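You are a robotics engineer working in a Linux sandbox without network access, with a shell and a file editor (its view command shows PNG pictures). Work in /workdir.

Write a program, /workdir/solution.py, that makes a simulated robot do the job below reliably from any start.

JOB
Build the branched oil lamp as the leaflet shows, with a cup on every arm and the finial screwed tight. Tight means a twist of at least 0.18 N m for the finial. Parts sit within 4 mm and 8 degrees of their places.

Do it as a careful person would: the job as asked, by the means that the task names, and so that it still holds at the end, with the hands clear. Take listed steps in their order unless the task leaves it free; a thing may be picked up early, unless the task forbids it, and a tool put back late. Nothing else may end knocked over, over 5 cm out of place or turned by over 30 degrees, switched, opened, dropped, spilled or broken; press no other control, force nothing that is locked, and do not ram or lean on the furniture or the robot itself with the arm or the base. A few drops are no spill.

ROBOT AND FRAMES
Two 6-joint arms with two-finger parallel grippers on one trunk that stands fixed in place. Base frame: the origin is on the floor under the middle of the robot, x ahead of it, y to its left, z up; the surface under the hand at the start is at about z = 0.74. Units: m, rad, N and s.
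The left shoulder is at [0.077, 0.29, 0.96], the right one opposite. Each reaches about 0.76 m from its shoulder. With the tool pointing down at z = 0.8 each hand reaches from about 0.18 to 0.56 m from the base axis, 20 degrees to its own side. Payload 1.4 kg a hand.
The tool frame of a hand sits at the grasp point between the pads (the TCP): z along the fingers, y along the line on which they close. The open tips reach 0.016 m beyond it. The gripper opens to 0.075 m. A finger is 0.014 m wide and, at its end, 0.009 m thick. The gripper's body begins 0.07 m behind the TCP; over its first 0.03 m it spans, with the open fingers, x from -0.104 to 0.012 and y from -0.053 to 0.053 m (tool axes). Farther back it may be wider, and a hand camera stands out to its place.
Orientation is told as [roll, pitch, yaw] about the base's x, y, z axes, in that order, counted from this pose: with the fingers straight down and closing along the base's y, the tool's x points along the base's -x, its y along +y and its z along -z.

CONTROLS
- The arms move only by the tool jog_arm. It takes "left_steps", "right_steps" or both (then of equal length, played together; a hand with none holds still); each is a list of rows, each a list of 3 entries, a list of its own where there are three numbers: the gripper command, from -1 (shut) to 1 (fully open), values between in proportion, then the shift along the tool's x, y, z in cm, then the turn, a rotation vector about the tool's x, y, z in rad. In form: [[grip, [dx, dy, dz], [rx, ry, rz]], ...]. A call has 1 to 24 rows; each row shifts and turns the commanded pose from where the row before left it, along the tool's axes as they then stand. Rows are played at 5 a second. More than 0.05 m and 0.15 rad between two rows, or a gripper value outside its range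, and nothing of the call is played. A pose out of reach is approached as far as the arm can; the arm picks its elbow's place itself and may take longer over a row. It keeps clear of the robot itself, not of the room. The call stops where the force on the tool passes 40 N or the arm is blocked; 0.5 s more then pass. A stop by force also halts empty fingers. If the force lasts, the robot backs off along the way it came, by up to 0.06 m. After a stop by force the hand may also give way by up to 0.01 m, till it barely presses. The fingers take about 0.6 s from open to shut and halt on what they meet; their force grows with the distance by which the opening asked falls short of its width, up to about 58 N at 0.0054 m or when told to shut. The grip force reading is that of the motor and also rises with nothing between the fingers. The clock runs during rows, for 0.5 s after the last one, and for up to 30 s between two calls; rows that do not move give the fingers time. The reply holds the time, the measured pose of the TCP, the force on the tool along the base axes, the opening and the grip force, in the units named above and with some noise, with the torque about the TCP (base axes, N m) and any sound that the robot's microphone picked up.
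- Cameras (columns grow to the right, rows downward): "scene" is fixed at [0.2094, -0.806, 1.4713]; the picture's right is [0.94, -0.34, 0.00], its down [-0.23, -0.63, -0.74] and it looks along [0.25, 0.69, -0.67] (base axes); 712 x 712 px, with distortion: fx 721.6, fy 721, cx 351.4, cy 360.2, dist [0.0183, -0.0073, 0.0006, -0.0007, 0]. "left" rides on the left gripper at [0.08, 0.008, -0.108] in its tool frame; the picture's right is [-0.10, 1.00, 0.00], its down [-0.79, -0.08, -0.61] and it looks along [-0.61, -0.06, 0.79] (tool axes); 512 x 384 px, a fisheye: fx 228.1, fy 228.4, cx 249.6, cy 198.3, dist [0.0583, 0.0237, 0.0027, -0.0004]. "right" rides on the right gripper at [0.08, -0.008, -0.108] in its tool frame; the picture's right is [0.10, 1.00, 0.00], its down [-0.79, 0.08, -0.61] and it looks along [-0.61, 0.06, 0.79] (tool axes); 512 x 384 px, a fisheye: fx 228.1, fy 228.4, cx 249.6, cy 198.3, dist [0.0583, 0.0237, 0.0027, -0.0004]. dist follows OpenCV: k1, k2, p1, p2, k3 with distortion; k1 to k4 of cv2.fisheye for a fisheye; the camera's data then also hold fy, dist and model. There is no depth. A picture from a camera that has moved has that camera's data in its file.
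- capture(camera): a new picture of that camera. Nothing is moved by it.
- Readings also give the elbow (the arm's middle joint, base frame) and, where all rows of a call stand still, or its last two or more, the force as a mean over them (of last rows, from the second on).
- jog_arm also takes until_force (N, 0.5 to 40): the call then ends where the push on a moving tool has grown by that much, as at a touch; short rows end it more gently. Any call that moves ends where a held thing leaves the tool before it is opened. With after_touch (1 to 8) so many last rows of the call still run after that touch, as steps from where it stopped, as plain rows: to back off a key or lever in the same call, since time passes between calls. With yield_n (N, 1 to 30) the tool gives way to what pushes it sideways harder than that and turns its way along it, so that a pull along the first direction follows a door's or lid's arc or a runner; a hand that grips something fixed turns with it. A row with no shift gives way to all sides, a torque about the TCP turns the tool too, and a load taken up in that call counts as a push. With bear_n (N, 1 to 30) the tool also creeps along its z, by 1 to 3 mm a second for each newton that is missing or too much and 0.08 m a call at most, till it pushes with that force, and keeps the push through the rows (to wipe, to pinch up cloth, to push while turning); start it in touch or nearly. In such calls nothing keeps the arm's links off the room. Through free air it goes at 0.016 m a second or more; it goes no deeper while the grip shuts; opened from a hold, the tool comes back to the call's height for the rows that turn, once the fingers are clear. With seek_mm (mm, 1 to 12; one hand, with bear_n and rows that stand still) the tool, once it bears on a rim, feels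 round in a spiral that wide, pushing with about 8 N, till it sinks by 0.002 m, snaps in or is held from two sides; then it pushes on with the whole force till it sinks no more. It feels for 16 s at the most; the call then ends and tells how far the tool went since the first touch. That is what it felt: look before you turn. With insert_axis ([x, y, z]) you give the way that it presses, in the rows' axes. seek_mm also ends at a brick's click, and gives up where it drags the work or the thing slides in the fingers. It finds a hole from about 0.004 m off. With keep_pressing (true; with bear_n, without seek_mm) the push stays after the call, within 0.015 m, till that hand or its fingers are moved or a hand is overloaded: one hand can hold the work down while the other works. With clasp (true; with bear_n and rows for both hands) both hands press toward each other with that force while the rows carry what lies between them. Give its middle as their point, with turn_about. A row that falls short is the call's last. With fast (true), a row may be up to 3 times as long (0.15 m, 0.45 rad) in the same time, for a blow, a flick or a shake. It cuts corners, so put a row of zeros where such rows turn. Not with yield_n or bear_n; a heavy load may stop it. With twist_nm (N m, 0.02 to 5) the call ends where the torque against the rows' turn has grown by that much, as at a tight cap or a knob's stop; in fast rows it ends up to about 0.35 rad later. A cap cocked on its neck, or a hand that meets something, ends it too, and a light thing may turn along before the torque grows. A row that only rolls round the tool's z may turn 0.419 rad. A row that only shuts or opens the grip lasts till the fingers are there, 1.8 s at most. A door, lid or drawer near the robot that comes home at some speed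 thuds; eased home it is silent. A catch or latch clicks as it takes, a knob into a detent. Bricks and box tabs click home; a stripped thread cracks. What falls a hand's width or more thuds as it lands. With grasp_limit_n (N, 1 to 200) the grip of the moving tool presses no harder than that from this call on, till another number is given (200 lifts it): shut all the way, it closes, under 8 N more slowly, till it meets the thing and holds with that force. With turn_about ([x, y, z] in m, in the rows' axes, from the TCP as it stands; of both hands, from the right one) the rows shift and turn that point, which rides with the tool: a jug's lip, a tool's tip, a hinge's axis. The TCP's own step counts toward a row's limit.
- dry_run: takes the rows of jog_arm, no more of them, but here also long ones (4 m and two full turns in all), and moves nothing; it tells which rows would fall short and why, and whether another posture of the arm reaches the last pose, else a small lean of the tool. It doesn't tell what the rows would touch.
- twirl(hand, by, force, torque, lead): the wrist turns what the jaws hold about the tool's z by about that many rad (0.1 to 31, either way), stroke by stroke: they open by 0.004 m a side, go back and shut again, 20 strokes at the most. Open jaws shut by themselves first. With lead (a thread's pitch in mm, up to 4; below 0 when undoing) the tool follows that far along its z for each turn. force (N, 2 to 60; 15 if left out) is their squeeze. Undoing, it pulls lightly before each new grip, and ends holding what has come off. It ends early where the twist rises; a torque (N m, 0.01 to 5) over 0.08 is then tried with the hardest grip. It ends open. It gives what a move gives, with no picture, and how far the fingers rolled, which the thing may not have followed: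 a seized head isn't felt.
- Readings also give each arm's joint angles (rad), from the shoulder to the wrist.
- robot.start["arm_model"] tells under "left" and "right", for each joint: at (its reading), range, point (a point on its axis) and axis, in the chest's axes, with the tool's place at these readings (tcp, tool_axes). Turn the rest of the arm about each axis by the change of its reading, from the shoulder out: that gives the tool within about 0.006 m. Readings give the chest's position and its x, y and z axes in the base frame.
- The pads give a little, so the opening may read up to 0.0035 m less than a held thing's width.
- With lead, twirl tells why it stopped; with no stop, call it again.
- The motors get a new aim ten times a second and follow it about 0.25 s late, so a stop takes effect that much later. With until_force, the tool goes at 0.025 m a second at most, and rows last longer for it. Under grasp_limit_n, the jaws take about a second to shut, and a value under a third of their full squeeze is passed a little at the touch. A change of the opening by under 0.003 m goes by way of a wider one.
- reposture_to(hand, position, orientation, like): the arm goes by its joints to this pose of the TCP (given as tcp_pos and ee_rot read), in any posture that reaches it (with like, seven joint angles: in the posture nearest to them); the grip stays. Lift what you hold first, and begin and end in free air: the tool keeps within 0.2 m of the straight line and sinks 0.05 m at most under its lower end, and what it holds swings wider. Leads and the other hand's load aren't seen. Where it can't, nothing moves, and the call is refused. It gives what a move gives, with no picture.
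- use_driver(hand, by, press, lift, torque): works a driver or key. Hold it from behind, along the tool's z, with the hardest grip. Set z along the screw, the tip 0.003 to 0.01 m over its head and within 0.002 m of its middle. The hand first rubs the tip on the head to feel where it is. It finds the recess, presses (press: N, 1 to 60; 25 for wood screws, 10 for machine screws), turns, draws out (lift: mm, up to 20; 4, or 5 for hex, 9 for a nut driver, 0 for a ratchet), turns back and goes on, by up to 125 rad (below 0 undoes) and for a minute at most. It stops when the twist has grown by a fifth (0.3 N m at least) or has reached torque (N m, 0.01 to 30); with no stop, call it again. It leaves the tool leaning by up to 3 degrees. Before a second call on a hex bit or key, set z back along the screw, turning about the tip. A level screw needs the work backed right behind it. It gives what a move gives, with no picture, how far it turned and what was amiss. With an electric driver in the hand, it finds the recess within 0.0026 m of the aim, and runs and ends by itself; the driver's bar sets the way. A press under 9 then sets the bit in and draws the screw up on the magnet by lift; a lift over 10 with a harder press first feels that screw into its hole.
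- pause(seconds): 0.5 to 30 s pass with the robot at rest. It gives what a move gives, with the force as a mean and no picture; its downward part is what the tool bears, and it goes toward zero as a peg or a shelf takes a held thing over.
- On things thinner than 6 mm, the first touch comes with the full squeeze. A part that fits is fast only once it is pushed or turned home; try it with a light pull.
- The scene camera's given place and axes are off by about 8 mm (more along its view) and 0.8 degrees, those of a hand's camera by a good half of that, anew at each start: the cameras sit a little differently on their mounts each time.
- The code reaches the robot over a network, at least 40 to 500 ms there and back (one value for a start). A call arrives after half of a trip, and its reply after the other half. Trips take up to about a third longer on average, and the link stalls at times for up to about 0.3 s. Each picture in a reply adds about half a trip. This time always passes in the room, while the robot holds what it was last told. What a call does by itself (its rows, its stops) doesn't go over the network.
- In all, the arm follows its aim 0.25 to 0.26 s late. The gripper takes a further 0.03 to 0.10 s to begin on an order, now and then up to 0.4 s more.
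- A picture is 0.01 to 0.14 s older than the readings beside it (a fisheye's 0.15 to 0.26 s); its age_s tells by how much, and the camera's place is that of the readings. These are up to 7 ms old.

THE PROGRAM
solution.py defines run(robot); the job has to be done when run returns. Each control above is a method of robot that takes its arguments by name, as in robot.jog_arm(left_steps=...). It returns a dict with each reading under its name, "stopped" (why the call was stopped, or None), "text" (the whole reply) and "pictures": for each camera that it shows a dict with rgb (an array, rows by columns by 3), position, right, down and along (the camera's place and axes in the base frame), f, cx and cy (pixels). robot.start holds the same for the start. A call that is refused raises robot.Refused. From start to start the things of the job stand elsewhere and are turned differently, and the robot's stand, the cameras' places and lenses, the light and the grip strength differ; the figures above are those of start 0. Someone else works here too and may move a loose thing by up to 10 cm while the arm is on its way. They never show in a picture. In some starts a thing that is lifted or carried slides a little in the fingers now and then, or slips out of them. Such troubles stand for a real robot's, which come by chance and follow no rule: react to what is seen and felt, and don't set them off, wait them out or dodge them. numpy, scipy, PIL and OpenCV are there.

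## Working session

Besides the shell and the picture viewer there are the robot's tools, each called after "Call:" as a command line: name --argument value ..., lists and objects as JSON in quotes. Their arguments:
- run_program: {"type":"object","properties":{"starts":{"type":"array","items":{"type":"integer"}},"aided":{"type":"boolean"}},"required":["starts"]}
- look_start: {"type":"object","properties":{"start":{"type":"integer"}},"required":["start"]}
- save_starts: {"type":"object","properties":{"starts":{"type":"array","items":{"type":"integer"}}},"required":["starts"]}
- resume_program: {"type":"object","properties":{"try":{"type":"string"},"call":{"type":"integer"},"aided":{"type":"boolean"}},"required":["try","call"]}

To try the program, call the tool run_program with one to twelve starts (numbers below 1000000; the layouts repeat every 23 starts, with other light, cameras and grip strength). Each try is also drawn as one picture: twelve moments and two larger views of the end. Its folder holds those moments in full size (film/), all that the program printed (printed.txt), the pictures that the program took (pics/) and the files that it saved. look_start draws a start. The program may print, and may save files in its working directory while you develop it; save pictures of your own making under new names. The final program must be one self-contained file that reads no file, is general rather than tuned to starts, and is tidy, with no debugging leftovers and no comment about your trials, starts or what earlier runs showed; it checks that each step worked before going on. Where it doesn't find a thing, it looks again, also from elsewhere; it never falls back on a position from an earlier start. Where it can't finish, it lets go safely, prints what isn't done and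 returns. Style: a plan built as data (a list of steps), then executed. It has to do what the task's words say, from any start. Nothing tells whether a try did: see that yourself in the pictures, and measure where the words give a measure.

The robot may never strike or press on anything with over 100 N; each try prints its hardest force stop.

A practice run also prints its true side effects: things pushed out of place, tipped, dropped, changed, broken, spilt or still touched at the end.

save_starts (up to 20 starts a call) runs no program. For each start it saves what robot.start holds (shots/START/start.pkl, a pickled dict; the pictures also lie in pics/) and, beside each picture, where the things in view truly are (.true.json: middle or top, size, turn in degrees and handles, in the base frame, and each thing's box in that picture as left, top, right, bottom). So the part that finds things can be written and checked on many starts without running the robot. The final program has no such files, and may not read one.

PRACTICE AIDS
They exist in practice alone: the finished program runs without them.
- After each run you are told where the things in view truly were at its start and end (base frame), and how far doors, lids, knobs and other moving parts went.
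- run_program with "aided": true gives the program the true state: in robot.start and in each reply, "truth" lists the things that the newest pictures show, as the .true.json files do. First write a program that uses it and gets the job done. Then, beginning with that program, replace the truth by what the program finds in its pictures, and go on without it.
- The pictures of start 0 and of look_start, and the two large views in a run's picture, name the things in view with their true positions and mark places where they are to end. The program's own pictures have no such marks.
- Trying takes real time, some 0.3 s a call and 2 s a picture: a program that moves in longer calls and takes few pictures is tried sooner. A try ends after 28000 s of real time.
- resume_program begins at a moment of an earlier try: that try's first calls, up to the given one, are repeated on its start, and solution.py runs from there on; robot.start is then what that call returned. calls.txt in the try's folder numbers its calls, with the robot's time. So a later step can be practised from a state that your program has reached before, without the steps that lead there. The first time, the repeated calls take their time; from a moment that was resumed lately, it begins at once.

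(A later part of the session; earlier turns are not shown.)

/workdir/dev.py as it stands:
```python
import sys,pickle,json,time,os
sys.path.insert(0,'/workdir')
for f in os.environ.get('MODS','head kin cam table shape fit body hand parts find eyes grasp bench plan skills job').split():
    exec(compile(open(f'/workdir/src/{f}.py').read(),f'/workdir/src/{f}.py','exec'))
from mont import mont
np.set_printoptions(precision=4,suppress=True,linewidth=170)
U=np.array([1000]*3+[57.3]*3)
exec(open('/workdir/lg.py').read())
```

```bash
cd /workdir; cat src/plan.py
```

```text
# ---------------------------------------------------------------- where the parts belong

ROD_TOP = 0.218
HEIGHTS = {'dish': 0.024, 'short baluster': 0.046, 'cross hub': 0.076, 'tall baluster': 0.094,
           'straight hub': 0.154, 'bowl': 0.172, 'finial': 0.2086}
HUBS = {'long arm': ('cross hub', 4), 'short arm': ('straight hub', 2)}
REACH = {'long arm': 0.085, 'short arm': 0.0486}


def turns(n):
    return pose(spin(2, np.arange(n) * 2 * np.pi / n))


def lead(kind):
    """How far above its seat a part first meets its host."""
    return ROD_TOP - HEIGHTS[kind] if kind in HEIGHTS else 0.0157 if kind in HUBS else 0.0075


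def hover(kind):
    """How far above its host a part is brought through free air."""
    return 0.009 if kind == 'finial' else 0.025


def looseness(kind):
    """How far a mounted part may lie off its seat. Those on the rod lie flat on each other."""
    return spread((0.6, 0.6, 1.5), (0.4, 0.4, 4) if kind in HEIGHTS else (2, 2, 4))


def free_seats(bench, kind):
    """The hosts that have room for a part, and the poses that it may take on them."""
    if kind in HEIGHTS:
        seats = shift(z=HEIGHTS[kind]) @ turns(4 if 'hub' in kind else 72)
        return [(rod, seat) for rod in bench.mounted('rod') for seat in seats]
    if kind in HUBS:
        seats = turns(HUBS[kind][1]) @ shift(x=SOCKET / 1000, z=0.018)
        return [(hub, seat) for hub in bench.mounted(HUBS[kind][0]) for seat in seats
                if all(gap(seat, arm.at)[0] > 0.012 for arm in hub.guests)]
    return [(arm, shift(x=reach, z=0.0245) @ turn) for name, reach in REACH.items() for arm in bench.mounted(name)
            for turn in turns(72) if not arm.guests]


def handy(kind, place):
    """The straight hub has to point ahead and to the left: then the right hand reaches both of its sockets."""
    return kind != 'straight hub' or place[0, 0] * place[1, 0] > 0


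# ---------------------------------------------------------------- choosing grasps

SLACK = 0.007                       # how much wider than a part the fingers open to let it go
STROKE = 2.3                        # how far the wrist turns the finial in one go
STANDOFF = 0.06                     # how far before a grasp the careful moves begin


class Stop:
    """Tool poses, one for each candidate of a plan, where a hand has to stand clear of obstacles.

    Obstacles without a table are given in a part's axes, and only the gripper counts against them."""
    HOPELESS, LEAST, ENOUGH = -0.003, 0.002, 0.008

    def __init__(self, hand, tools, width, obstacles):
        self.hand, self.tools, self.width, self.obstacles = hand, tools, np.minimum(width, Hand.OPEN), obstacles

    def strain(self, index, grace):
        """How awkward the poses are for the arm; infinite where it can't stand."""
        if not self.obstacles.table:
            return 0.0
        tools = self.tools[index]
        q, room = self.hand.rough_joints(tools)
        room = room + min(20 * grace, 0.06)
        lowest = (tools[:, 2, :3] @ CORNERS.T).min(1) + tools[:, 2, 3] - np.abs(tools[:, 2, 1]) * self.width[index] / 2
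        return np.where((room > 0.08) & (lowest > TABLE), 0.03 / np.maximum(room - 0.04, 0.04)
                        + 0.1 * np.abs(q[:, 4] - np.pi / 2), np.inf)

    def room(self, index):
        hand, tools, width = self.hand, self.tools[index], self.width[index]
        if not self.obstacles.table:
            return self.obstacles.room(gripper(hand.side, tools, width), self.ENOUGH, self.HOPELESS)
        q = hand.joints(tools)[0]
        return np.minimum(self.obstacles.room(hand.solids(q, width), self.ENOUGH, self.HOPELESS),
                          hand.off_trunk(q, width, self.ENOUGH, self.HOPELESS))


def sift(cost, stops, wanted=10, patience=4000, grace=0.0):
    """The candidates that pass all stops, with that much grace, the best first, and their costs."""
    index = np.nonzero(np.isfinite(cost))[0]
    cost = cost[index]
    for stop in stops:
        cost = cost + stop.strain(index, grace) / np.sqrt(len(stops))
        index, cost = index[np.isfinite(cost)], cost[np.isfinite(cost)]
    room, tried = np.zeros(len(index)), np.arange(min(patience, len(index)))
    ranks = np.argsort(cost)[tried + ((tried / patience) ** 2 * (len(index) - len(tried))).astype(int)]
    for batch in np.split(ranks, [50, 150, 300, 600, 1000, 1500, 2200, 3000]):
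        room[batch] = Stop.ENOUGH
        for stop in stops:
            batch = batch[room[batch] > Stop.LEAST]
            if len(batch):
                room[batch] = np.minimum(room[batch], stop.room(index[batch]) + grace)
        if (room > Stop.LEAST).sum() >= 3 * wanted or (room > 0.005).sum() >= wanted:
            break
    cost = cost + 0.0025 / np.maximum(room, 1e-6)
    passed = np.nonzero(room > Stop.LEAST)[0]
    passed = passed[np.argsort(cost[passed])]
    return index[passed], cost[passed]


class Snug(Stop):
    """The fingers on a part, or drawn back from it: they may come as close as they like, but must not touch."""

    def __init__(self, hand, thing, grasps, back=0.0):
        skin = apply(inv(thing.place), skin_of([member.solid for member in thing.family]))
        super().__init__(hand, drawn_back(grasps.tools, back), grasps.width + (SLACK - 0.002 if back else 0.002),
                         Obstacles((skin, 0), table=False))

    def room(self, index):
        room = self.obstacles.room(gripper(self.hand.side, self.tools[index], self.width[index]), 0.001, -0.006) + 0.0005
        return np.where(room > 0, self.ENOUGH, self.LEAST + room)


def taking(bench, hand, thing, grasps, grace=0.0):
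    """The stops of a hand that takes a part from where it is; with grace, it may come that much closer to things."""
    tools, obstacles = thing.place @ grasps.start, bench.obstacles().wider(-grace)
    return [Stop(hand, drawn_back(tools, back), grasps.opening, obstacles) for back in (0, STANDOFF, 0.025)] + [
        Snug(hand, thing, grasps), Stop(hand, moved(tools, 0.04 * EZ), grasps.width, bench.obstacles(thing.family))]


class Mount:
    """How parts get mounted: with which grasps, on which seats, and let go how far above them.

    Once a part is on the rod, the hand may pivot about its pads, so that the rod passes the gripper's body."""
    PIVOT_HEIGHT = 0.16

    def __init__(self, hand, kind, grasps, hosts, seats, drop, pivot):
        self.hand, self.kind, self.grasps, self.hosts, self.seats = hand, kind, grasps, hosts, seats
        self.drop, self.pivot, self.cost = drop, pivot, grasps.cost + 25 * drop + 0.4 * (pivot != 0) + 0.3 * np.abs(pivot)

    def __getitem__(self, k):
        columns = self.hosts, self.seats, self.drop, self.pivot
        return Mount(self.hand, self.kind, self.grasps[k], *(np.asarray(column)[k] for column in columns))

    @classmethod
    def drawn(cls, bench, hand, kind, grasps):
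        free = [(host, seat) for host, seat in free_seats(bench, kind) if handy(kind, host.place @ seat)]
        hosts, seats = map(np.array, zip(*free))
        rng, n, low = bench.rng, len(grasps), HEIGHTS.get(kind, 1) < 0.1
        which = rng.integers(0, len(seats), n)
        drop = low * np.maximum(rng.uniform(-0.03, 0.04, n), 0)
        lean = np.arctan2(-grasps.tools[:, 2, 0], -grasps.tools[:, 2, 2])
        pivot = low * (rng.random(n) < 0.7) * (lean - rng.uniform(0.98, 1.25, n))
        return cls(hand, kind, grasps, hosts[which], seats[which], drop, pivot)

    @property
    def turning(self):
        """The height over its seat at which the hand pivots about the part."""
        return np.maximum(self.PIVOT_HEIGHT - HEIGHTS.get(self.kind, 1) - self.grasps.pinch[..., 2], self.drop)

    def aim(self, height, turn=np.eye(4)):
        """The tool's pose with the held part at a height over its seat."""
        return moved(self.hosts.place @ self.seats, height * EZ) @ turn @ self.hand.grasp

    @property
    def height(self):
        """How far the held part is above its seat."""
        return (self.hand.tool - self.aim(0))[2, 3]

    @property
    def mouth(self):
        """Where the part first meets its host."""
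        return (self.hosts.place @ self.seats)[:3, 3] + lead(self.kind) * (self.kind not in HUBS) * EZ

    def path(self):
        """Points all over the arm and the part, wherever they go while it is mounted."""
        tools = [stop.tools[0] for stop in self[None].stops(self.hand.load, None) if type(stop) is Stop]
        return skin_of([solid for q in self.hand.joints(np.array(tools))[0] for solid in self.hand.bulk(q)])

    def stops(self, thing, obstacles):
        places = {host: host.place for host in set(self.hosts)}
        seats = np.reshape([places[host] for host in self.hosts], (-1, 4, 4)) @ self.seats
        hand, grasps, after, turning = self.hand, self.grasps, self.grasps.pivoted(self.pivot), self.turning

        def stop(grasps, height, back=0.0, slack=0.0, turn=0.0):
            tools = drawn_back(moved(seats, np.multiply.outer(height, EZ)) @ pose(spin(2, -turn)) @ grasps.tools, back)
            return Stop(hand, tools, grasps.width + slack, obstacles)

        finial = self.kind == 'finial'
        stops = [stop(after, self.drop + 0.001 * finial, slack=SLACK), stop(grasps, lead(self.kind) + hover(self.kind))]
        if finial:
            stops += [stop(grasps, 0.003, slack=SLACK, turn=share * STROKE) for share in (1.1, 0.75, 0.5, 0.25)]
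        else:
            stops += [stop(grasps, turning), stop(after, turning), stop(after, (turning + self.drop) / 2),
                      stop(after, self.drop, 0.02, SLACK), stop(after, self.drop, 0.045, SLACK)]
        if self.kind in HUBS:                       # the rod must not stand between the fingers
            stops.append(stop(after, self.drop, slack=-after.width))
        return stops + [Snug(hand, thing, after, back) for back in (0, 0.012, 0.024)]


def plan_mounts(bench, hand, thing, grasps, grace, stops=(), wanted=10):
    """Ways to mount a part with some of these grasps, which also pass some more stops; the best first.

    Once the part is in the hand, the margin that was kept for errors of the grasp may be used up."""
    mounts = Mount.drawn(bench, hand, thing.kind, grasps)
    stops = mounts.stops(thing, bench.obstacles([thing])) + list(stops)
    index, mounts.cost = sift(mounts.cost, stops, wanted, grace=min(grace + 0.0025 * (thing.host is hand), 0.0045))
    return [(cost, mounts[k]) for k, cost in zip(index, mounts.cost)]


def plan_direct(bench, hand, thing, grace):
    """Ways for one hand to mount a part, after picking it up if it has not yet."""
    if thing.host is hand:
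        return plan_mounts(bench, hand, thing, hand.hold.as_held(hand).repeated(4000), grace) if hand.hold.firm else []
    grasps = Grasps.drawn(thing.kind, bench.rng, True, thing.place)
    return plan_mounts(bench, hand, thing, grasps, grace, taking(bench, hand, thing, grasps))


class Laden(Stop):
    """A stop at which the part in the hand has to be clear of the obstacles too."""

    def __init__(self, hand, thing, places, grasps, obstacles):
        super().__init__(hand, places @ grasps.tools, grasps.width, obstacles)
        self.places, self.shape = places, thing.shape

    def room(self, index):
        cargo = self.obstacles.room([(self.shape, self.places[index])], self.ENOUGH + 0.004, self.LEAST)
        return np.minimum(super().room(index), cargo - 0.004)


def any_grasps(bench, hand, thing, grace=0.0):
    """Grasps by which a part can be lifted, or the one by which it is held; and the stops on the way to them."""
    if thing.host is hand:
        return hand.hold.as_held(hand).repeated(1), []
    grasps = Grasps.drawn(thing.kind, bench.rng, False, thing.place, 80000)
    return grasps, taking(bench, hand, thing, grasps, grace)


def plan_pass(bench, giver, thing, grace):
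    """A way to pass a part to the other hand, which can then mount it: the two grasps and the part's place in the air."""
    gives, stops = any_grasps(bench, giver, thing)
    if stops and not len(sift(gives.cost, stops, 1, 1500)[0]):
        return None
    mounts = plan_mounts(bench, giver.other, thing, Grasps.drawn(thing.kind, bench.rng, True), grace, wanted=5)
    for take in [way.grasps for _, way in mounts[:1] + mounts[1::4][:2 if stops else 8]]:
        bulk = [solid for back in (0, 0.015, 0.03, STANDOFF) for width in (take.width, take.opening)
                for solid in gripper(giver.other.side, drawn_back(take.tools, back), width)]
        near = Obstacles((skin_of(bulk), 0.002 if stops else 0.0), table=False)
        apart = [Stop(giver, drawn_back(gives.tools, back), gives.width + SLACK, near) for back in (0, 0.015, 0.04)]
        for k in sift(gives.cost, apart[:1] + stops + apart[1:], 4, 1500)[0][:9:3]:
            place = meeting(bench, giver, thing, gives[k], take)
            if place is not None:
                return gives[k], take, place
    return None


def meeting(bench, giver, thing, give, take, n=100000):
    """The best place at which both hands can hold a part at once, and to which the taker finds its way, if there is one."""
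    rng, taker, obstacles = bench.rng, giver.other, bench.obstacles([thing]).wider(0.012)
    R, middles = Rotation.random(n, rng).as_matrix(), rng.uniform((0.26, -0.12, 0.07), (0.54, 0.3, 0.3), (n, 3))
    places = pose(R, middles + TABLE * EZ - R @ thing.shape.middle)
    places = places[taker.rough_joints(places @ take.tools)[1] > 0.12]
    places = places[giver.rough_joints(places @ give.tools)[1] > 0.12]
    stops = [Stop(hand, drawn_back(places @ grasp.tools, back), np.full(len(places), grasp.opening), obstacles)
             for hand, grasp, back in ((taker, take, 0), (giver, give, 0.05), (taker, take, STANDOFF))]
    stops.append(Laden(giver, thing, places, give.repeated(len(places)), obstacles))
    routes = 0
    for place in places[sift(3 * places[:, 2, 3], stops, 8, 600)[0]]:
        q = {hand: hand.joints(place @ grasp.tools)[0] for hand, grasp in ((giver, give), (taker, take))}
        limbs = {hand: Obstacles((skin_of(hand.solids(q[hand])), 0), table=False) for hand in q}
        if routes < 5 and all(limbs[hand.other].room(hand.solids(q[hand][None])[-len(LIMBS):])[0] > 0.02 for hand in q):
            routes, before = routes + 1, taker.joints(drawn_back(place @ take.tools, STANDOFF))[0]
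            if taker.route(before, bench.obstacles([thing]) + limbs[giver].wider(0.008)) is not None:
                return place
    return None


# ---------------------------------------------------------------- making room

SWAY = 0.02 * EY                    # how far the lamp slides to and fro while it is turned


def workplace(bench):
    """Where the lamp is best built: the right hand reaches all its seats there, and the left hand the cups'."""
    shape, at = bench.clutter.top
    spots = np.c_[np.arange(0.36, 0.5, 0.002), np.full(70, -0.11), np.full(70, TABLE)]
    rims = spots[:, None] + 0.074 * spin(2, np.arange(12) * np.pi / 6)[:, :, 0] - 0.02 * EZ
    return spots[(shape.depth(apply(inv(at), rims)) < 0).all(1).argmax()]


def lamp_zones(bench):
    """The room that the lamp needs, round the workplace and on its way there: lines on the table, and their radii."""
    return [(workplace(bench), workplace(bench), 0.115), (bench.lamp.at[:3, 3], workplace(bench), 0.088)]


def approach_zone(thing):
    """The room that the nearer hand needs to get at a part."""
    toward = min((shoulder(side) - thing.middle for side in SIDES), key=np.linalg.norm)
    return thing.middle, thing.middle + 0.3 * toward, 0.075


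def leeway(zones, points):
    """How far the points lie outside these zones."""
    distances = []
    for start, end, radius in zones:
        way, offsets = (end - start)[:2], (points - start)[..., :2]
        along = np.clip(offsets @ way / (way @ way + 1e-9), 0, 1)
        distances.append(np.linalg.norm(offsets - along[..., None] * way, axis=-1) - radius)
    return np.min(distances, 0)


def free_spots(bench, thing, zones, count):
    """Spots on the table, outside the zones, that have room for a part and are handy for its hand; and their costs.

    Arms reach the right hand by way of the left one; cups may wait on either side till the lamp has arms."""
    rng, (top, at), radius = bench.rng, bench.clutter.top, thing.shape.radius
    waits = thing.kind == 'cup' and not bench.mounted('long arm')
    sides = SIDES[:1] if thing.kind in HUBS else SIDES if waits else SIDES[1:]
    spots = rng.uniform((0.2, -0.62, TABLE), (0.62, 0.62, TABLE), (20000, 3))
    others = np.vstack([skin_of(bench.solids([thing])), bench.clutter.points])
    free = cKDTree(others[:, :2]).query(spots[:, :2])[0] - radius
    edge = (top.skin[:, :2].max(0) - np.abs(apply(inv(at), spots)[:, :2])).min(1) - radius
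    aside = leeway(zones, spots) - radius
    far = np.min([np.abs(np.linalg.norm((spots - shoulder(side))[:, :2], axis=1) - 0.34) for side in sides], 0)
    cost = 12 * np.maximum(far - 0.06, 0) + 25 * np.maximum(0.05 - free, 0) + 15 * np.maximum(0.06 - aside, 0)
    cost += np.linalg.norm(spots - thing.middle, axis=1) + 20 * np.maximum(0.04 - edge, 0)
    cost += 100 * ((free < 0.008) | (edge < 0.005) | (aside < 0.01))
    chosen = np.argsort(cost)[(max((cost < 100).sum(), 50) * rng.random(count) ** 3).astype(int)]
    return spots[chosen], cost[chosen]


def resting_places(bench, thing, zones, grasps):
    """Free places on the table for a part in these grasps: their poses, leans and costs.

    An arm is laid on its side, or leant over so far that it lies down by itself; the other parts stand.
    At need, a part that is in hand is set down just as it hangs in the fingers."""
    rng, shape, count = bench.rng, thing.shape, len(grasps)
    (spots, cost), yaws = free_spots(bench, thing, zones, count), spin(2, rng.uniform(-np.pi, np.pi, count))
    R, leans = yaws.copy(), np.zeros(count)
    if thing.kind in HUBS:
        side, leans = rng.integers(0, 2, count), np.maximum(rng.uniform(-0.8, 0.9, count), 0)
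        R = R @ np.array([swing(down, -EZ) for down in shape.rests[:2]])[side]
        R = R @ spin(0, np.sign(shape.rests[side, 1]) * leans)
    anyhow = (rng.random(count) < 0.1) & bool(thing.host)
    R[anyhow] = (yaws @ DOWN @ inv(grasps.tools)[:, :3, :3])[anyhow]
    p, lift = spots - R @ shape.middle, anyhow * rng.uniform(0, 0.02, count)
    p[:, 2] = TABLE + lift - (R[:, 2] @ shape.skin[ConvexHull(shape.skin).vertices].T).min(1)
    return pose(R, p), leans * ~anyhow, cost + np.where(anyhow, 5 + 100 * lift, leans)


def lain(thing, place, lean):
    """Where a part comes to lie that is let go with some lean."""
    if lean:
        touch = thing.shape.skin[(thing.shape.skin @ place[2, :3]).argmin()]
        place = place @ shift(*touch) @ pose(spin(0, np.sign(place[2, 1]) * lean)) @ shift(*-touch)
        place[2, 3] = TABLE - (thing.shape.skin @ place[2, :3]).min()
    return place


def plan_stagings(bench, hand, thing, zones, grace=0.0):
    """Ways for a hand to put a part somewhere handier: cost, grasp, place, and how far it leans there."""
    (grasps, stops), obstacles = any_grasps(bench, hand, thing, grace), bench.obstacles([thing])
    index, cost = sift(grasps.cost, stops, 30) if stops else ([0], np.zeros(1))
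    if not len(index):
        return []
    which = bench.rng.integers(0, len(index), 30000)
    grasps = grasps[index][which]
    places, leans, extra = resting_places(bench, thing, zones, grasps)
    stops = [Stop(hand, drawn_back(moved(places, 0.002 * EZ) @ grasps.tools, back), grasps.width + SLACK, obstacles)
             for back in (0, 0.045)] + [Laden(hand, thing, moved(places, 0.03 * EZ), grasps, obstacles)]
    return [(c, grasps[k], places[k], leans[k]) for k, c in zip(*sift(cost[which] + extra, stops, 5))]


def askew(place):
    """How far the lamp is turned from standing with its arms crosswise to the robot, as the hands reach them best."""
    return np.abs(wrap(4 * np.arctan2(place[..., 1, 0], place[..., 0, 0]) - np.pi)) / 4


def plan_slides(bench, hand):
    """Ways for a hand to slide the lamp to the workplace by its rod: cost, grasp and the place where it ends."""
    foot, obstacles = bench.lamp, bench.obstacles(bench.lamp.family)
    grasps = Grasps.drawn('foot', bench.rng, True, foot.at)
    turn = bench.rng.uniform(-0.8, 0.8, len(grasps))
    ends = pose(spin(2, turn) @ foot.at[:3, :3], workplace(bench))
    halfway = pose(spin(2, turn / 2) @ foot.at[:3, :3], (foot.at[:3, 3] + workplace(bench)) / 2)
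    stops = taking(bench, hand, foot, grasps) + [
        Stop(hand, drawn_back(places @ grasps.tools, back), grasps.width + SLACK, obstacles.wider(0.006))
        for places, back in ((ends, 0), (ends, 0.045), (halfway, 0), (moved(ends, SWAY), 0), (moved(ends, -SWAY), 0))]
    cost = grasps.cost + 25 * grasps.pinch[:, 2] + 0.3 * np.abs(turn) + 10 * askew(ends) ** 2
    return [(c, grasps[k], ends[k]) for k, c in zip(*sift(cost, stops, 5))]
```

```bash
cd /workdir; cat ck.py; cat edit.py; ls runs | tail -12; cat exp/full.py exp/e11.py
```

```text
exec(open('/workdir/dev.py').read())
import glob
_cwd=os.getcwd(); os.makedirs('/workdir/runs/tmp',exist_ok=True); os.chdir('/workdir/runs/tmp')
exec(open('/workdir/exp/dbg.py').read()); LOGF=sys.stdout
class _R: n=0; t=0; wait=0
R=_R()
def load(run,name):
    d=statics()
    class Un(pickle.Unpickler):
        def persistent_load(s,k): return d[k]
    import gzip
    R.n,obj=Un(gzip.open(glob.glob(f'/workdir/runs/{run}*/ck_{name}.pkl')[0],'rb')).load()
    b=obj[0]; C=b.clutter
    if not hasattr(C,'base'):
        C.base=b.hands[0].linkage.base(b.hands[0].linkage.numbers); C.screens=C.rack+[(BEAM,C.base)]; b.astray=np.zeros((0,3)); b.fixed=Obstacles((C.points,0.001),(apply(C.base,TRUNK),0))
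    return obj
def draw(view,things,c,half=0.04,px=500,hide=False):
    c=apply(inv(view.at),c); z=unit(c); y=unit(EY-z*(z@EY)); x=np.cross(y,z)
    u,w=np.meshgrid(*[np.linspace(-half,half,px)]*2)
    im=cv2.remap(view.rgb,view.lens.project(c+u[...,None]*x+w[...,None]*y).astype(np.float32),None,cv2.INTER_CUBIC)
    for (shape,at),col in zip(things,[(0,255,0),(0,255,255),(255,0,255),(255,255,255)]*9):
        T=inv(view.at)@at; eye=inv(T)[:3,3]; e=shape.edges
        facing=np.einsum('nki,ni->nk',e[:,2:],unit(eye-e[:,0])); k=(facing[:,0]*facing[:,1]<0)|(shape.sharp&(facing.min(1)>0.2))
        d=apply(T,e[k,0]); d=d*(np.linalg.norm(c)/(d@z))[:,None]
        for a,b in ((np.c_[d@x,d@y]+half)*(px-1)/2/half).round().astype(int):
            if 0<=a<px-1 and 0<=b<px-1: im[b:b+2,a:a+2]=col
    return im
def views_of(run,bench,lo,hi,locate=True):
    d=glob.glob(f'/workdir/runs/{run}*')[0]; out=[]
    for e in pickle.load(open(d+'/views.pkl','rb')):
        if lo<=e['n']<=hi:
            im=cv2.imread(f"{d}/views/{e['n']:04d}.png",-1); h=[h for h in bench.hands if h.side==e['side']][0]
            v=View({'rgb':im[...,2::-1].copy()},h.lens,e['at'],e['side']); v.hidden=im[...,3]<255; v.q=e['q']; v.n=e['n']; v.information=spread(2,0.4)
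            if locate: bench.eyes.map.locate(v)
            out.append(v)
    return out
def sub(path,old,new,count=1):
    s=open(path).read(); assert old in s,(path,old[:60]); open(path,'w').write(s.replace(old,new,count))
def block(path,start,end,new):
    s=open(path).read(); i=s.index(start); j=s.index(end,i+1) if end else len(s); open(path,'w').write(s[:i]+new+s[j:])
027_start63
027_start65
028_start69
028_start70
028_start71
028_start72
028_start81
028_start84
028_start86
028_start88
mock
tmp
STACK_ONLY=[]
def print(*a): log('PRINT',*a); builtins.print(R.n,*a)
def traced(name):
    f=globals()[name]
    def g(*a,**k):
        t=time.process_time()
        d=[x.side if isinstance(x,Hand) else '%s%s'%(x.kind,(x.middle*1e3).round()) if isinstance(x,Thing) else '%s %s pivot %.2f drop %.3f tilt %.0f'%(x.hand.side,x.kind,x.pivot,x.drop,np.degrees(np.arccos(-x.aim(0)[2,2] if x.hand.load else 1))) if isinstance(x,Mount) else 'grasp pinch %s z %s d %.1f'%((x.pinch*1e3).round(),x.tools[:3,2],x.depth*1e3) if isinstance(x,Grasps) else '' for x in a]
        if not name.startswith('plan'): log(' >',name,*[x for x in d if x])
        r=f(*a,**k)
        if name.startswith('plan'): log(' ',name,*[x for x in d if x],'cpu %.1f'%(time.process_time()-t),len(r) if isinstance(r,list) else r is not None)
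        return r
    globals()[name]=g
for name in 'pick put_down slide hand_over seat plan_direct plan_pass plan_stagings plan_slides'.split(): traced(name)
_search=Bench.search
def search(self,views,low,high):
    old=list(self.things); _search(self,views,low,high)
    log(' search',len(views),'found',[(t.kind,(t.middle*1e3).round().tolist(),round(float(t.likeness),2)) for t in self.things if t not in old][:3],'missing',{k:v for k,v in self.missing().items() if v})
Bench.search=search
import resource
def logged(bench,name,step):
    def g(*a):
        n=R.n; log('==',name)
        try: step(*a)
        except Trouble:
            if R.n>n and len(CK)<7: CK.append(1); checkpoint(str(R.n),(bench,))
            if START in STACK_ONLY and 'finial' in name and bench.mounted('bowl') and not bench.held() and R.n>n+60: raise RuntimeError('finial failed')
            raise
        if R.n>n:
            log('   done real %.0f cpu %.0f rss %d'%(time.time()-T0,time.process_time(),resource.getrusage(resource.RUSAGE_SELF).ru_maxrss//1024))
            if not CK and step is find_parts: CK.append(1); checkpoint('boot',(bench,))
        if time.time()-T0>LIMIT: raise RuntimeError('time is up')
    return g
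CK=[]; LIMIT=5400
START=int(os.getcwd().split('start')[-1].split('/')[0]) if 'start' in os.getcwd() else -1
def main(robot):
    bench=Bench(robot); plan=PLAN
    log('cwd',os.getcwd())
    if START in STACK_ONLY: plan=[p for p in PLAN if 'arm' not in p[0] and 'cup' not in p[0]]
    if START in STACK_ONLY: global SETBACKS; SETBACKS=3
    undone=carry_out(bench,[(n,logged(bench,n,s),a) for n,s,a in plan])
    print('undone',undone[:1],len(undone))
_missing=Bench.find_missing; SWEEPS=[0]
def find_missing(self):
    if any(self.missing().values()): SWEEPS[0]+=1
    if time.time()-T0>LIMIT: raise RuntimeError('time is up')
    _missing(self)
Bench.find_missing=find_missing
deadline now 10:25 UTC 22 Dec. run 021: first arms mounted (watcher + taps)
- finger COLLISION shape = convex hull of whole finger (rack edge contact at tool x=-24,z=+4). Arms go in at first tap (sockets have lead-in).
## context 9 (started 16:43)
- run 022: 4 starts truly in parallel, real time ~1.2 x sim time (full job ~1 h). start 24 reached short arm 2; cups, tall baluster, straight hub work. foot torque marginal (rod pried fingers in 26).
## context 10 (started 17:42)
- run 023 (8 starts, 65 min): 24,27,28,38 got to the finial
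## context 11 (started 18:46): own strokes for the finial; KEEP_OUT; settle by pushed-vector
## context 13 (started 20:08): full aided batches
```

```bash
cd /workdir; cat exp/dbg.py; ls -t u*.py | head -4; cat u27.py
```

```text
import pickle, time, io, os, sys, traceback, builtins
np.set_printoptions(precision=2,suppress=True,linewidth=170)
U=np.array([1000]*3+[57.3]*3)
class Counting:
    def __init__(s,robot,n=0): s._r,s.n,s.start,s.Refused,s.last=robot,n,robot.start,robot.Refused,robot.start; s.wait=0; s.t=0
    def __getattr__(s,name):
        f=getattr(s._r,name)
        def call(**k):
            t=time.time(); s.n+=1; s.last=f(**k); s.wait+=time.time()-t; s.t=s.last.get('t',s.t)
            if s.last.get('stopped'): log('   STOP',name,s.last['stopped'][:70])
            elif 'out of reach' in s.last.get('text',''): log('   SHORT',[l[:200] for l in s.last['text'].split('\n') if 'out of reach' in l])
            snd=[l[:150] for l in s.last.get('text','').split('\n') if 'sound' in l or 'heard' in l or 'microphone' in l]
            if snd: log('   SOUND',snd)
            return s.last
        return call
R=None; LOGF=open('log.txt','w'); T0=time.time()
def log(*a): builtins.print('%d|%.0f'%(R.n,R.t),*a,file=LOGF,flush=True)
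def statics():
    d={('shape',k):v for k,v in SHAPES.items()}; d['robot',]=R
    d.update({('class',k):v for k,v in globals().items() if isinstance(v,type) and v.__module__==Thing.__module__})
    return d
def checkpoint(name,obj):
    ids={id(v):k for k,v in statics().items()}
    class P(pickle.Pickler):
        def persistent_id(s,o): return ids.get(id(o))
    for h in obj[0].hands:
        h.reply=None
        if h.view:
            for k in ('clear','shades','brass','evidence'): h.view.__dict__.pop(k,None)
        h.lens.__dict__.pop('grid',None)
    import gzip
    with gzip.open(f'ck_{name}.pkl','wb',1) as f: P(f).dump((R.n,obj))
    log('checkpoint',name,'real %.0f wait %.0f cpu %.0f'%(time.time()-T0,R.wait,time.process_time()))
def restore(path):
    d=statics()
    class Un(pickle.Unpickler):
        def persistent_load(s,k): return d[k]
    import gzip
    R.n,obj=Un(gzip.open(path,'rb')).load()
    for h in obj[0].hands:
        pass
    return obj
def overlay(s,px=256,half=None):
    T=s.relative(); c=apply(T,s.shape.middle); half=half or min(max(s.shape.radius*1.2,0.03),0.07)
    if s.shape is SHAPES['rod']: c,half=apply(T,np.array([0,0,0.19])),0.04
    if s.focus is not None: c,half=apply(T,s.focus),0.035
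    z=unit(c); y=unit(EY-z*(z@EY)); x=np.cross(y,z)
    u,w=np.meshgrid(*[np.linspace(-half,half,px)]*2)
    im=cv2.remap(s.view.rgb,s.view.lens.project(c+u[...,None]*x+w[...,None]*y).astype(np.float32),None,cv2.INTER_CUBIC)
    if s.count:
        d=apply(T,s.shape.edges[s.index,0]); d=d*(np.linalg.norm(c)/(d@z))[:,None]
        for a,b in ((np.c_[d@x,d@y]+half)*(px-1)/2/half).round().astype(int):
            if 0<=a<px and 0<=b<px: im[b,a]=(0,255,0)
    return im
def snap(seen,tag=''):
    ims=[overlay(s) for S in seen.values() for s in S if s.count]
    if ims:
        im=np.hstack(ims[:6]).copy(); cv2.putText(im,f'{R.n} {tag}',(3,14),0,0.45,(0,255,255),1); os.makedirs('ov',exist_ok=True); cv2.imwrite(f'ov/{R.n:04d}{tag}.jpg',im[...,::-1])
_refit=Bench.refit
def refit(self,things,views,*a,**k):
    before={t:t.place for t in things}; seen=_refit(self,things,views,*a,**k)
    log('  fit',' | '.join('%s %s l=%.2f s=%s'%(t.kind,(np.r_[t.middle-apply(before[t],t.shape.middle),rotvec(t.place[:3,:3]@before[t][:3,:3].T)]*U).round(1),likeness(S),','.join('%.2f/%d'%(s.support,s.count) for s in S)) for t,S in seen.items()),'loc',[int(v.marks is not None) for v in views])
    snap(seen); return seen
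Bench.refit=refit
def tool_pose(pitch=0,yaw=0,p=(0,0,0),roll=0):
    return pose(spin(2,np.radians(yaw))@spin(1,-np.radians(pitch))@spin(0,np.radians(roll))@DOWN,p)
def said(r): return [l for l in r['text'].split('\n') if not l.startswith(('left_','right_','chest','truth','t:'))]
MOVES=[]
_play=Hand.play
def play(self,aims,rest=0,**o):
    q0,c0=self.q,inverse(self.side,self.command)[0]; r=_play(self,aims,rest,**o)
    MOVES.append(dict(n=R.n,side=self.side,c0=c0,q0=q0,c=inverse(self.side,self.command)[0],q=self.q,rows=len(aims),rest=rest,o=o,stop=r,load=self.load and self.load.kind,F=self.force))
    if 'bear_n' in o: log('   bear',said(self.reply))
    return r
Hand.play=play
_settle=Hand.settle; _glide=Hand.glide; SET=[]
def settle(self,tool,*a,**k):
    SET[:]=[0]
    try: _settle(self,tool,*a,**k)
    finally: log('   settle',*SET[1:]); SET[:]=[]
def glide(self,tool,*a,**k):
    r=_glide(self,tool,*a,**k); e=((self.tool[:3,3]-tool[:3,3])*1e3).round(1)
    if SET: SET.append(e)
    else: log('   glide',e,'F',self.force.round(0),'w %.1f'%(self.width*1e3))
    return r
Hand.settle,Hand.glide=settle,glide
VIEWS=[]; _look=Eyes.glance
def look(self,hand):
    v=_look(self,hand); model=hand.linkage.tool(hand.q)@hand.linkage.mount
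    v.n=R.n; VIEWS.append(dict(n=R.n,side=hand.side,q=hand.q,load=hand.load and hand.load.kind,model=model,at=v.at,info=v.information,loc=v.marks is not None and len(v.marks[0])))
    os.makedirs('views',exist_ok=True); cv2.imwrite(f'views/{R.n:04d}.png',np.dstack([v.rgb[...,::-1],255-v.hidden.astype(np.uint8)]))
    return v
Eyes.glance=look
def run(robot):
    global R
    R=Counting(robot)
    try: main(R)
    except Exception: log(traceback.format_exc()); builtins.print('EXC',traceback.format_exc()[-300:])
    pickle.dump(MOVES,open('moves.pkl','wb')); pickle.dump(VIEWS,open('views.pkl','wb'))
    log('end real %.0f wait %.0f cpu %.0f'%(time.time()-T0,R.wait,time.process_time()))
u27.py
u26.py
u25.py
u24.py
src=open('/workdir/mock.py').read().replace("runs/mock/{N}","runs/mock/x{N}")
a,b_=src.split("if __name__=='__main__':")
exec(a)
_route=Hand.route; LAST=[0,0]
def route(self,goal,obstacles,margin=0.012):
    r=_route(self,goal,obstacles,margin)
    if r is None:
        ends=np.array([self.q,goal])
        if LAST[0]!=M.calls: builtins.print(M.calls,self.side,'no route',np.degrees(ends).round(),'room',self.room(obstacles,ends)*1e3,'tool',forward(self.side,ends)[:,:3,3],'z',forward(self.side,ends)[:,:3,2],'other',self.other.tool[:3,3],self.other.tool[:3,2])
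        for c in obstacles.clouds*(M.calls!=LAST[0] or LAST[1]!=obstacles.clouds[-1][1]):
            o=Obstacles(table=False); o.clouds=[c]; builtins.print('   ',len(c[0].data),c[1],[ (o.room([s],0.05,-1)*1e3).round().tolist() for s in self.bulk(ends)])
        LAST[:]=M.calls,obstacles.clouds[-1][1]
    return r
Hand.route=route
exec("if 1:"+b_)
```

```bash
cd /workdir; grep -h "pulled" runs/02[4-8]*/log.txt | awk '{print $1,$(NF-2),$(NF-1),$NF}' | tr '\n' ';'; echo; for s in 69 84 86; do echo == $s; n=$(grep -n "seat.*finial" runs/028_start$s/log.txt | head -1 | cut -d: -f1); tail -n +$n runs/028_start$s/log.txt | grep -v "fit " | head -24 | cut -c1-150; done
```

```text
355|763 q6 53 [];369|795 q6 53 [];533|1241 q6 51 [];489|1109 q6 52 [];532|1227 q6 53 [];499|1196 [-0.15 -0.26 0.71];496|1124 [-0.03 0.25 0.39];391|846 [-0.21 -0.44 0.52];436|1036 [-0.19 0.37 0.58];436|970 [-0.24 -0.26 0.47];485|1116 [-0.26 0.23 0.62];392|860 -0.26 0.6 ];440|1022 [-0.44 -0.11 0.59];653|1494 [-0.25 -0.02 0.11];1077|2426 [-0.2 -0.05 0.39];1208|3146 [-0.25 -0.08 0.43];1436|3700 0.35 0.5 ];1109|2485 [-0.24 -0.05 0.66];1140|2636 [-0.79 0.64 0.29];1016|2264 [-0.24 -0.15 0.44];1070|2392 [-0.28 0.07 0.41];1635|3819 [-0.33 -0.55 0.49];1379|3281 [-0.62 -0.68 0.18];1353|3484 [2.44 1.72 3.43];1458|3738 0.43 2.9 ];1327|3412 [0.03 0.03 0.14];
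== 69
981|2176  > seat right finial pivot -0.00 drop 0.000 tilt 8
988|2191   off [ 2.71 -3.02 10.86  0.4  -0.47 -0.53]
992|2206    settle [-0.3 -1.7 -0.3] [-0.2 -1.5 -0.4] [-0.3 -1.5 -0.3] [-0.1 -1.6 -0.2]
997|2215   off [ 1.77 -1.72 -1.73 -2.37 -2.78 -0.15]
1001|2231    settle [-0.  -1.5 -3. ] [-0.   3.7  0.8] [0.4 0.6 1.6] [0.2 0.1 1.4]
1002|2232    glide [-0.2 -0.1 -0.4] F [-5. -3. -4.] w 26.0
1003|2234   tap [ 5.97 -0.54] [ 5.73 -0.43  0.03]
1004|2235    glide [-0.6 -0.3 -1.7] F [-2. -1. -2.] w 26.0
1005|2237   tap [-5.97  0.54] [-5.78  0.53 -0.04]
1006|2238    glide [-0.1 -0.8 -0.6] F [-2. -1. -2.] w 26.0
1007|2240   tap [ 5.97 -0.54] [ 5.51 -0.44 -0.11]
1008|2240    glide [ 0.1  0.5 -1.1] F [-4. -0. -3.] w 26.0
1009|2242   tap [-5.97  0.55] [-6.69  0.32 -0.19]
1010|2244   tap [0. 0.] [-0.06 -0.04  0.1 ]
1011|2246   tap [-0.72  0.66] [-1.28  0.94 -0.15]
1012|2248   tap [ 0.12 -1.38] [-0.07 -1.96 -2.18]
1013|2252    glide [ 0.  -0.3 -0.2] F [ 0. -0.  2.] w 25.9
1014|2258   stroke 0.0 2.30 None off [-2.36  2.96 -0.27] F [-8.5 -4.2 -2. ] T [ 0.2  -0.16  0.16] 0.11 w 25.9
1015|2262    glide [-0.2  1.   0.6] F [2. 1. 1.] w 25.9
1016|2264    glide [-0.2 -0.2 -7.6] F [-4. -1. -4.] w 25.9
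1016|2264   pulled [-0.24 -0.15  0.44]
1017|2267    glide [ 0.4 -0.  -0.2] F [ 1.  0. -0.] w 25.6
1020|2278    settle [-0.2 -0.8  0.5]
1021|2279   regrip 30 off [-0.21 -0.11  0.25] w 26.0
== 84
1320|3381  > seat right finial pivot -0.00 drop 0.000 tilt 6
1327|3400   off [-2.52 -3.22 10.54 -0.25 -0.21 -0.18]
1331|3419    settle [-0.5 -1.7  0.3] [-0.2 -1.9  0.3] [-0.1 -2.   0.3] [-0.3 -1.5  0.3]
1336|3431   off [-0.76 -2.46  3.56  2.12 -0.96 -0.12]
1340|3449    settle [ 0.1 -2.4  0.7] [ 0.1 -2.2  0.7] [ 0.1 -2.2  0.6] [-0.  -2.1  0.7]
1341|3450    glide [-0.1  0.2 -6.4] F [5. 2. 1.] w 25.9
1342|3452   tap [6.   0.04] [ 0.99 -2.32  3.17]
1343|3454    glide [ 0.2  1.8 -2.6] F [-2. -2. -2.] w 25.9
1344|3456   tap [-6.   -0.04] [-2.45  6.66  2.89]
1345|3457    glide [ 0.6  5.9 -0.1] F [-3. -3. -2.] w 25.9
1346|3460   tap [5.99 0.11] [ 5.54  8.36 -0.78]
1347|3461    glide [-0.1  5.5 -3.9] F [-2. -2. -3.] w 25.9
1348|3463   tap [-6.   -0.11] [-4.79  9.84 -3.43]
1349|3466   tap [0. 0.] [ 0.77  8.1  -2.72]
1350|3470    glide [-0.9  5.1 -5.3] F [-0. -0.  1.] w 25.5
1351|3478   stroke 0.0 2.30 None off [15.65 -5.12  0.78] F [ 0.  -3.1  2.4] T [0.06 0.01 0.13] 0.12 w 25.5
1352|3482    glide [ 1.5 -0.   0.5] F [ 2. -0.  2.] w 25.5
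1353|3484    glide [ 2.4  1.7 -4.6] F [-2. -2. -3.] w 25.5
1353|3484   pulled [2.44 1.72 3.43]
1354|3490    glide [ 1.4 11.2 -2.9] F [-5. -5. -4.] w 25.5
1358|3496   off [ 8.55 12.47 -1.2   1.14  0.61  0.61]
1361|3510    settle [ 0.6  5.8 -1.5] [ 0.1  1.2 -1.1] [ 0.5 -0.  -0.8]
1362|3512    glide [ 0.4  0.6 -0.5] F [-0. -1. -1.] w 25.5
1363|3514   tap [6.   0.05] [ 5.33  0.24 -0.16]
== 86
1297|3335  > seat right finial pivot -0.00 drop 0.000 tilt 18
1305|3356   off [ 0.07  1.92  8.11 -0.75  0.23 -0.22]
1307|3364    settle [-0.7 -0.5 -0.8] [-0.1  0.3  0.3]
1311|3370   off [-0.65 -0.53  4.1  -0.87 -0.41 -0.14]
1312|3375    settle [-0.4  0.3 -0.1]
1313|3376    glide [ 0.3  0.4 -0.9] F [-0. -2. -3.] w 25.7
1314|3378   tap [5.97 0.63] [6.51 1.69 0.36]
1315|3380    glide [-0.9  0.4 -0.5] F [-2. -2. -2.] w 25.7
1316|3382   tap [-5.97 -0.62] [-5.54  1.03  0.31]
1317|3383    glide [-0.3 -0.   1. ] F [-1. -0. -2.] w 25.7
1318|3385   tap [5.97 0.62] [ 5.68  0.65 -0.2 ]
1319|3386    glide [-0.5 -0.1 -0.3] F [-2. -2. -3.] w 25.7
1320|3388   tap [-5.97 -0.62] [-5.73 -0.52  0.08]
1321|3391   tap [0. 0.] [-0.15  0.69 -0.16]
1322|3393   tap [-0.72  0.66] [-1.5   1.   -0.17]
1323|3395   tap [ 0.12 -1.38] [ 0.86 -0.84 -1.96]
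1324|3399    glide [-0.2  0.4 -0.1] F [-1. -0.  3.] w 25.7
1325|3406   stroke 0.0 2.30 None off [-0.99 -0.68 -0.16] F [-7.8 -6.8 -1.1] T [ 0.24 -0.27  0.09] -0.02 w 25.8
1326|3410    glide [-0.3  0.   0.1] F [ 0. -0. -0.] w 25.7
1327|3412    glide [ 0.   0.  -7.9] F [-2. -3. -5.] w 25.7
1327|3412   pulled [0.03 0.03 0.14]
1328|3416    glide [ 0.4 -0.5 -0.2] F [ 0.  1. -0.] w 25.7
1331|3426    settle [-0.   0.2  0.3]
1332|3428   regrip 30 off [-0.21  0.01  0.39] w 25.8
```

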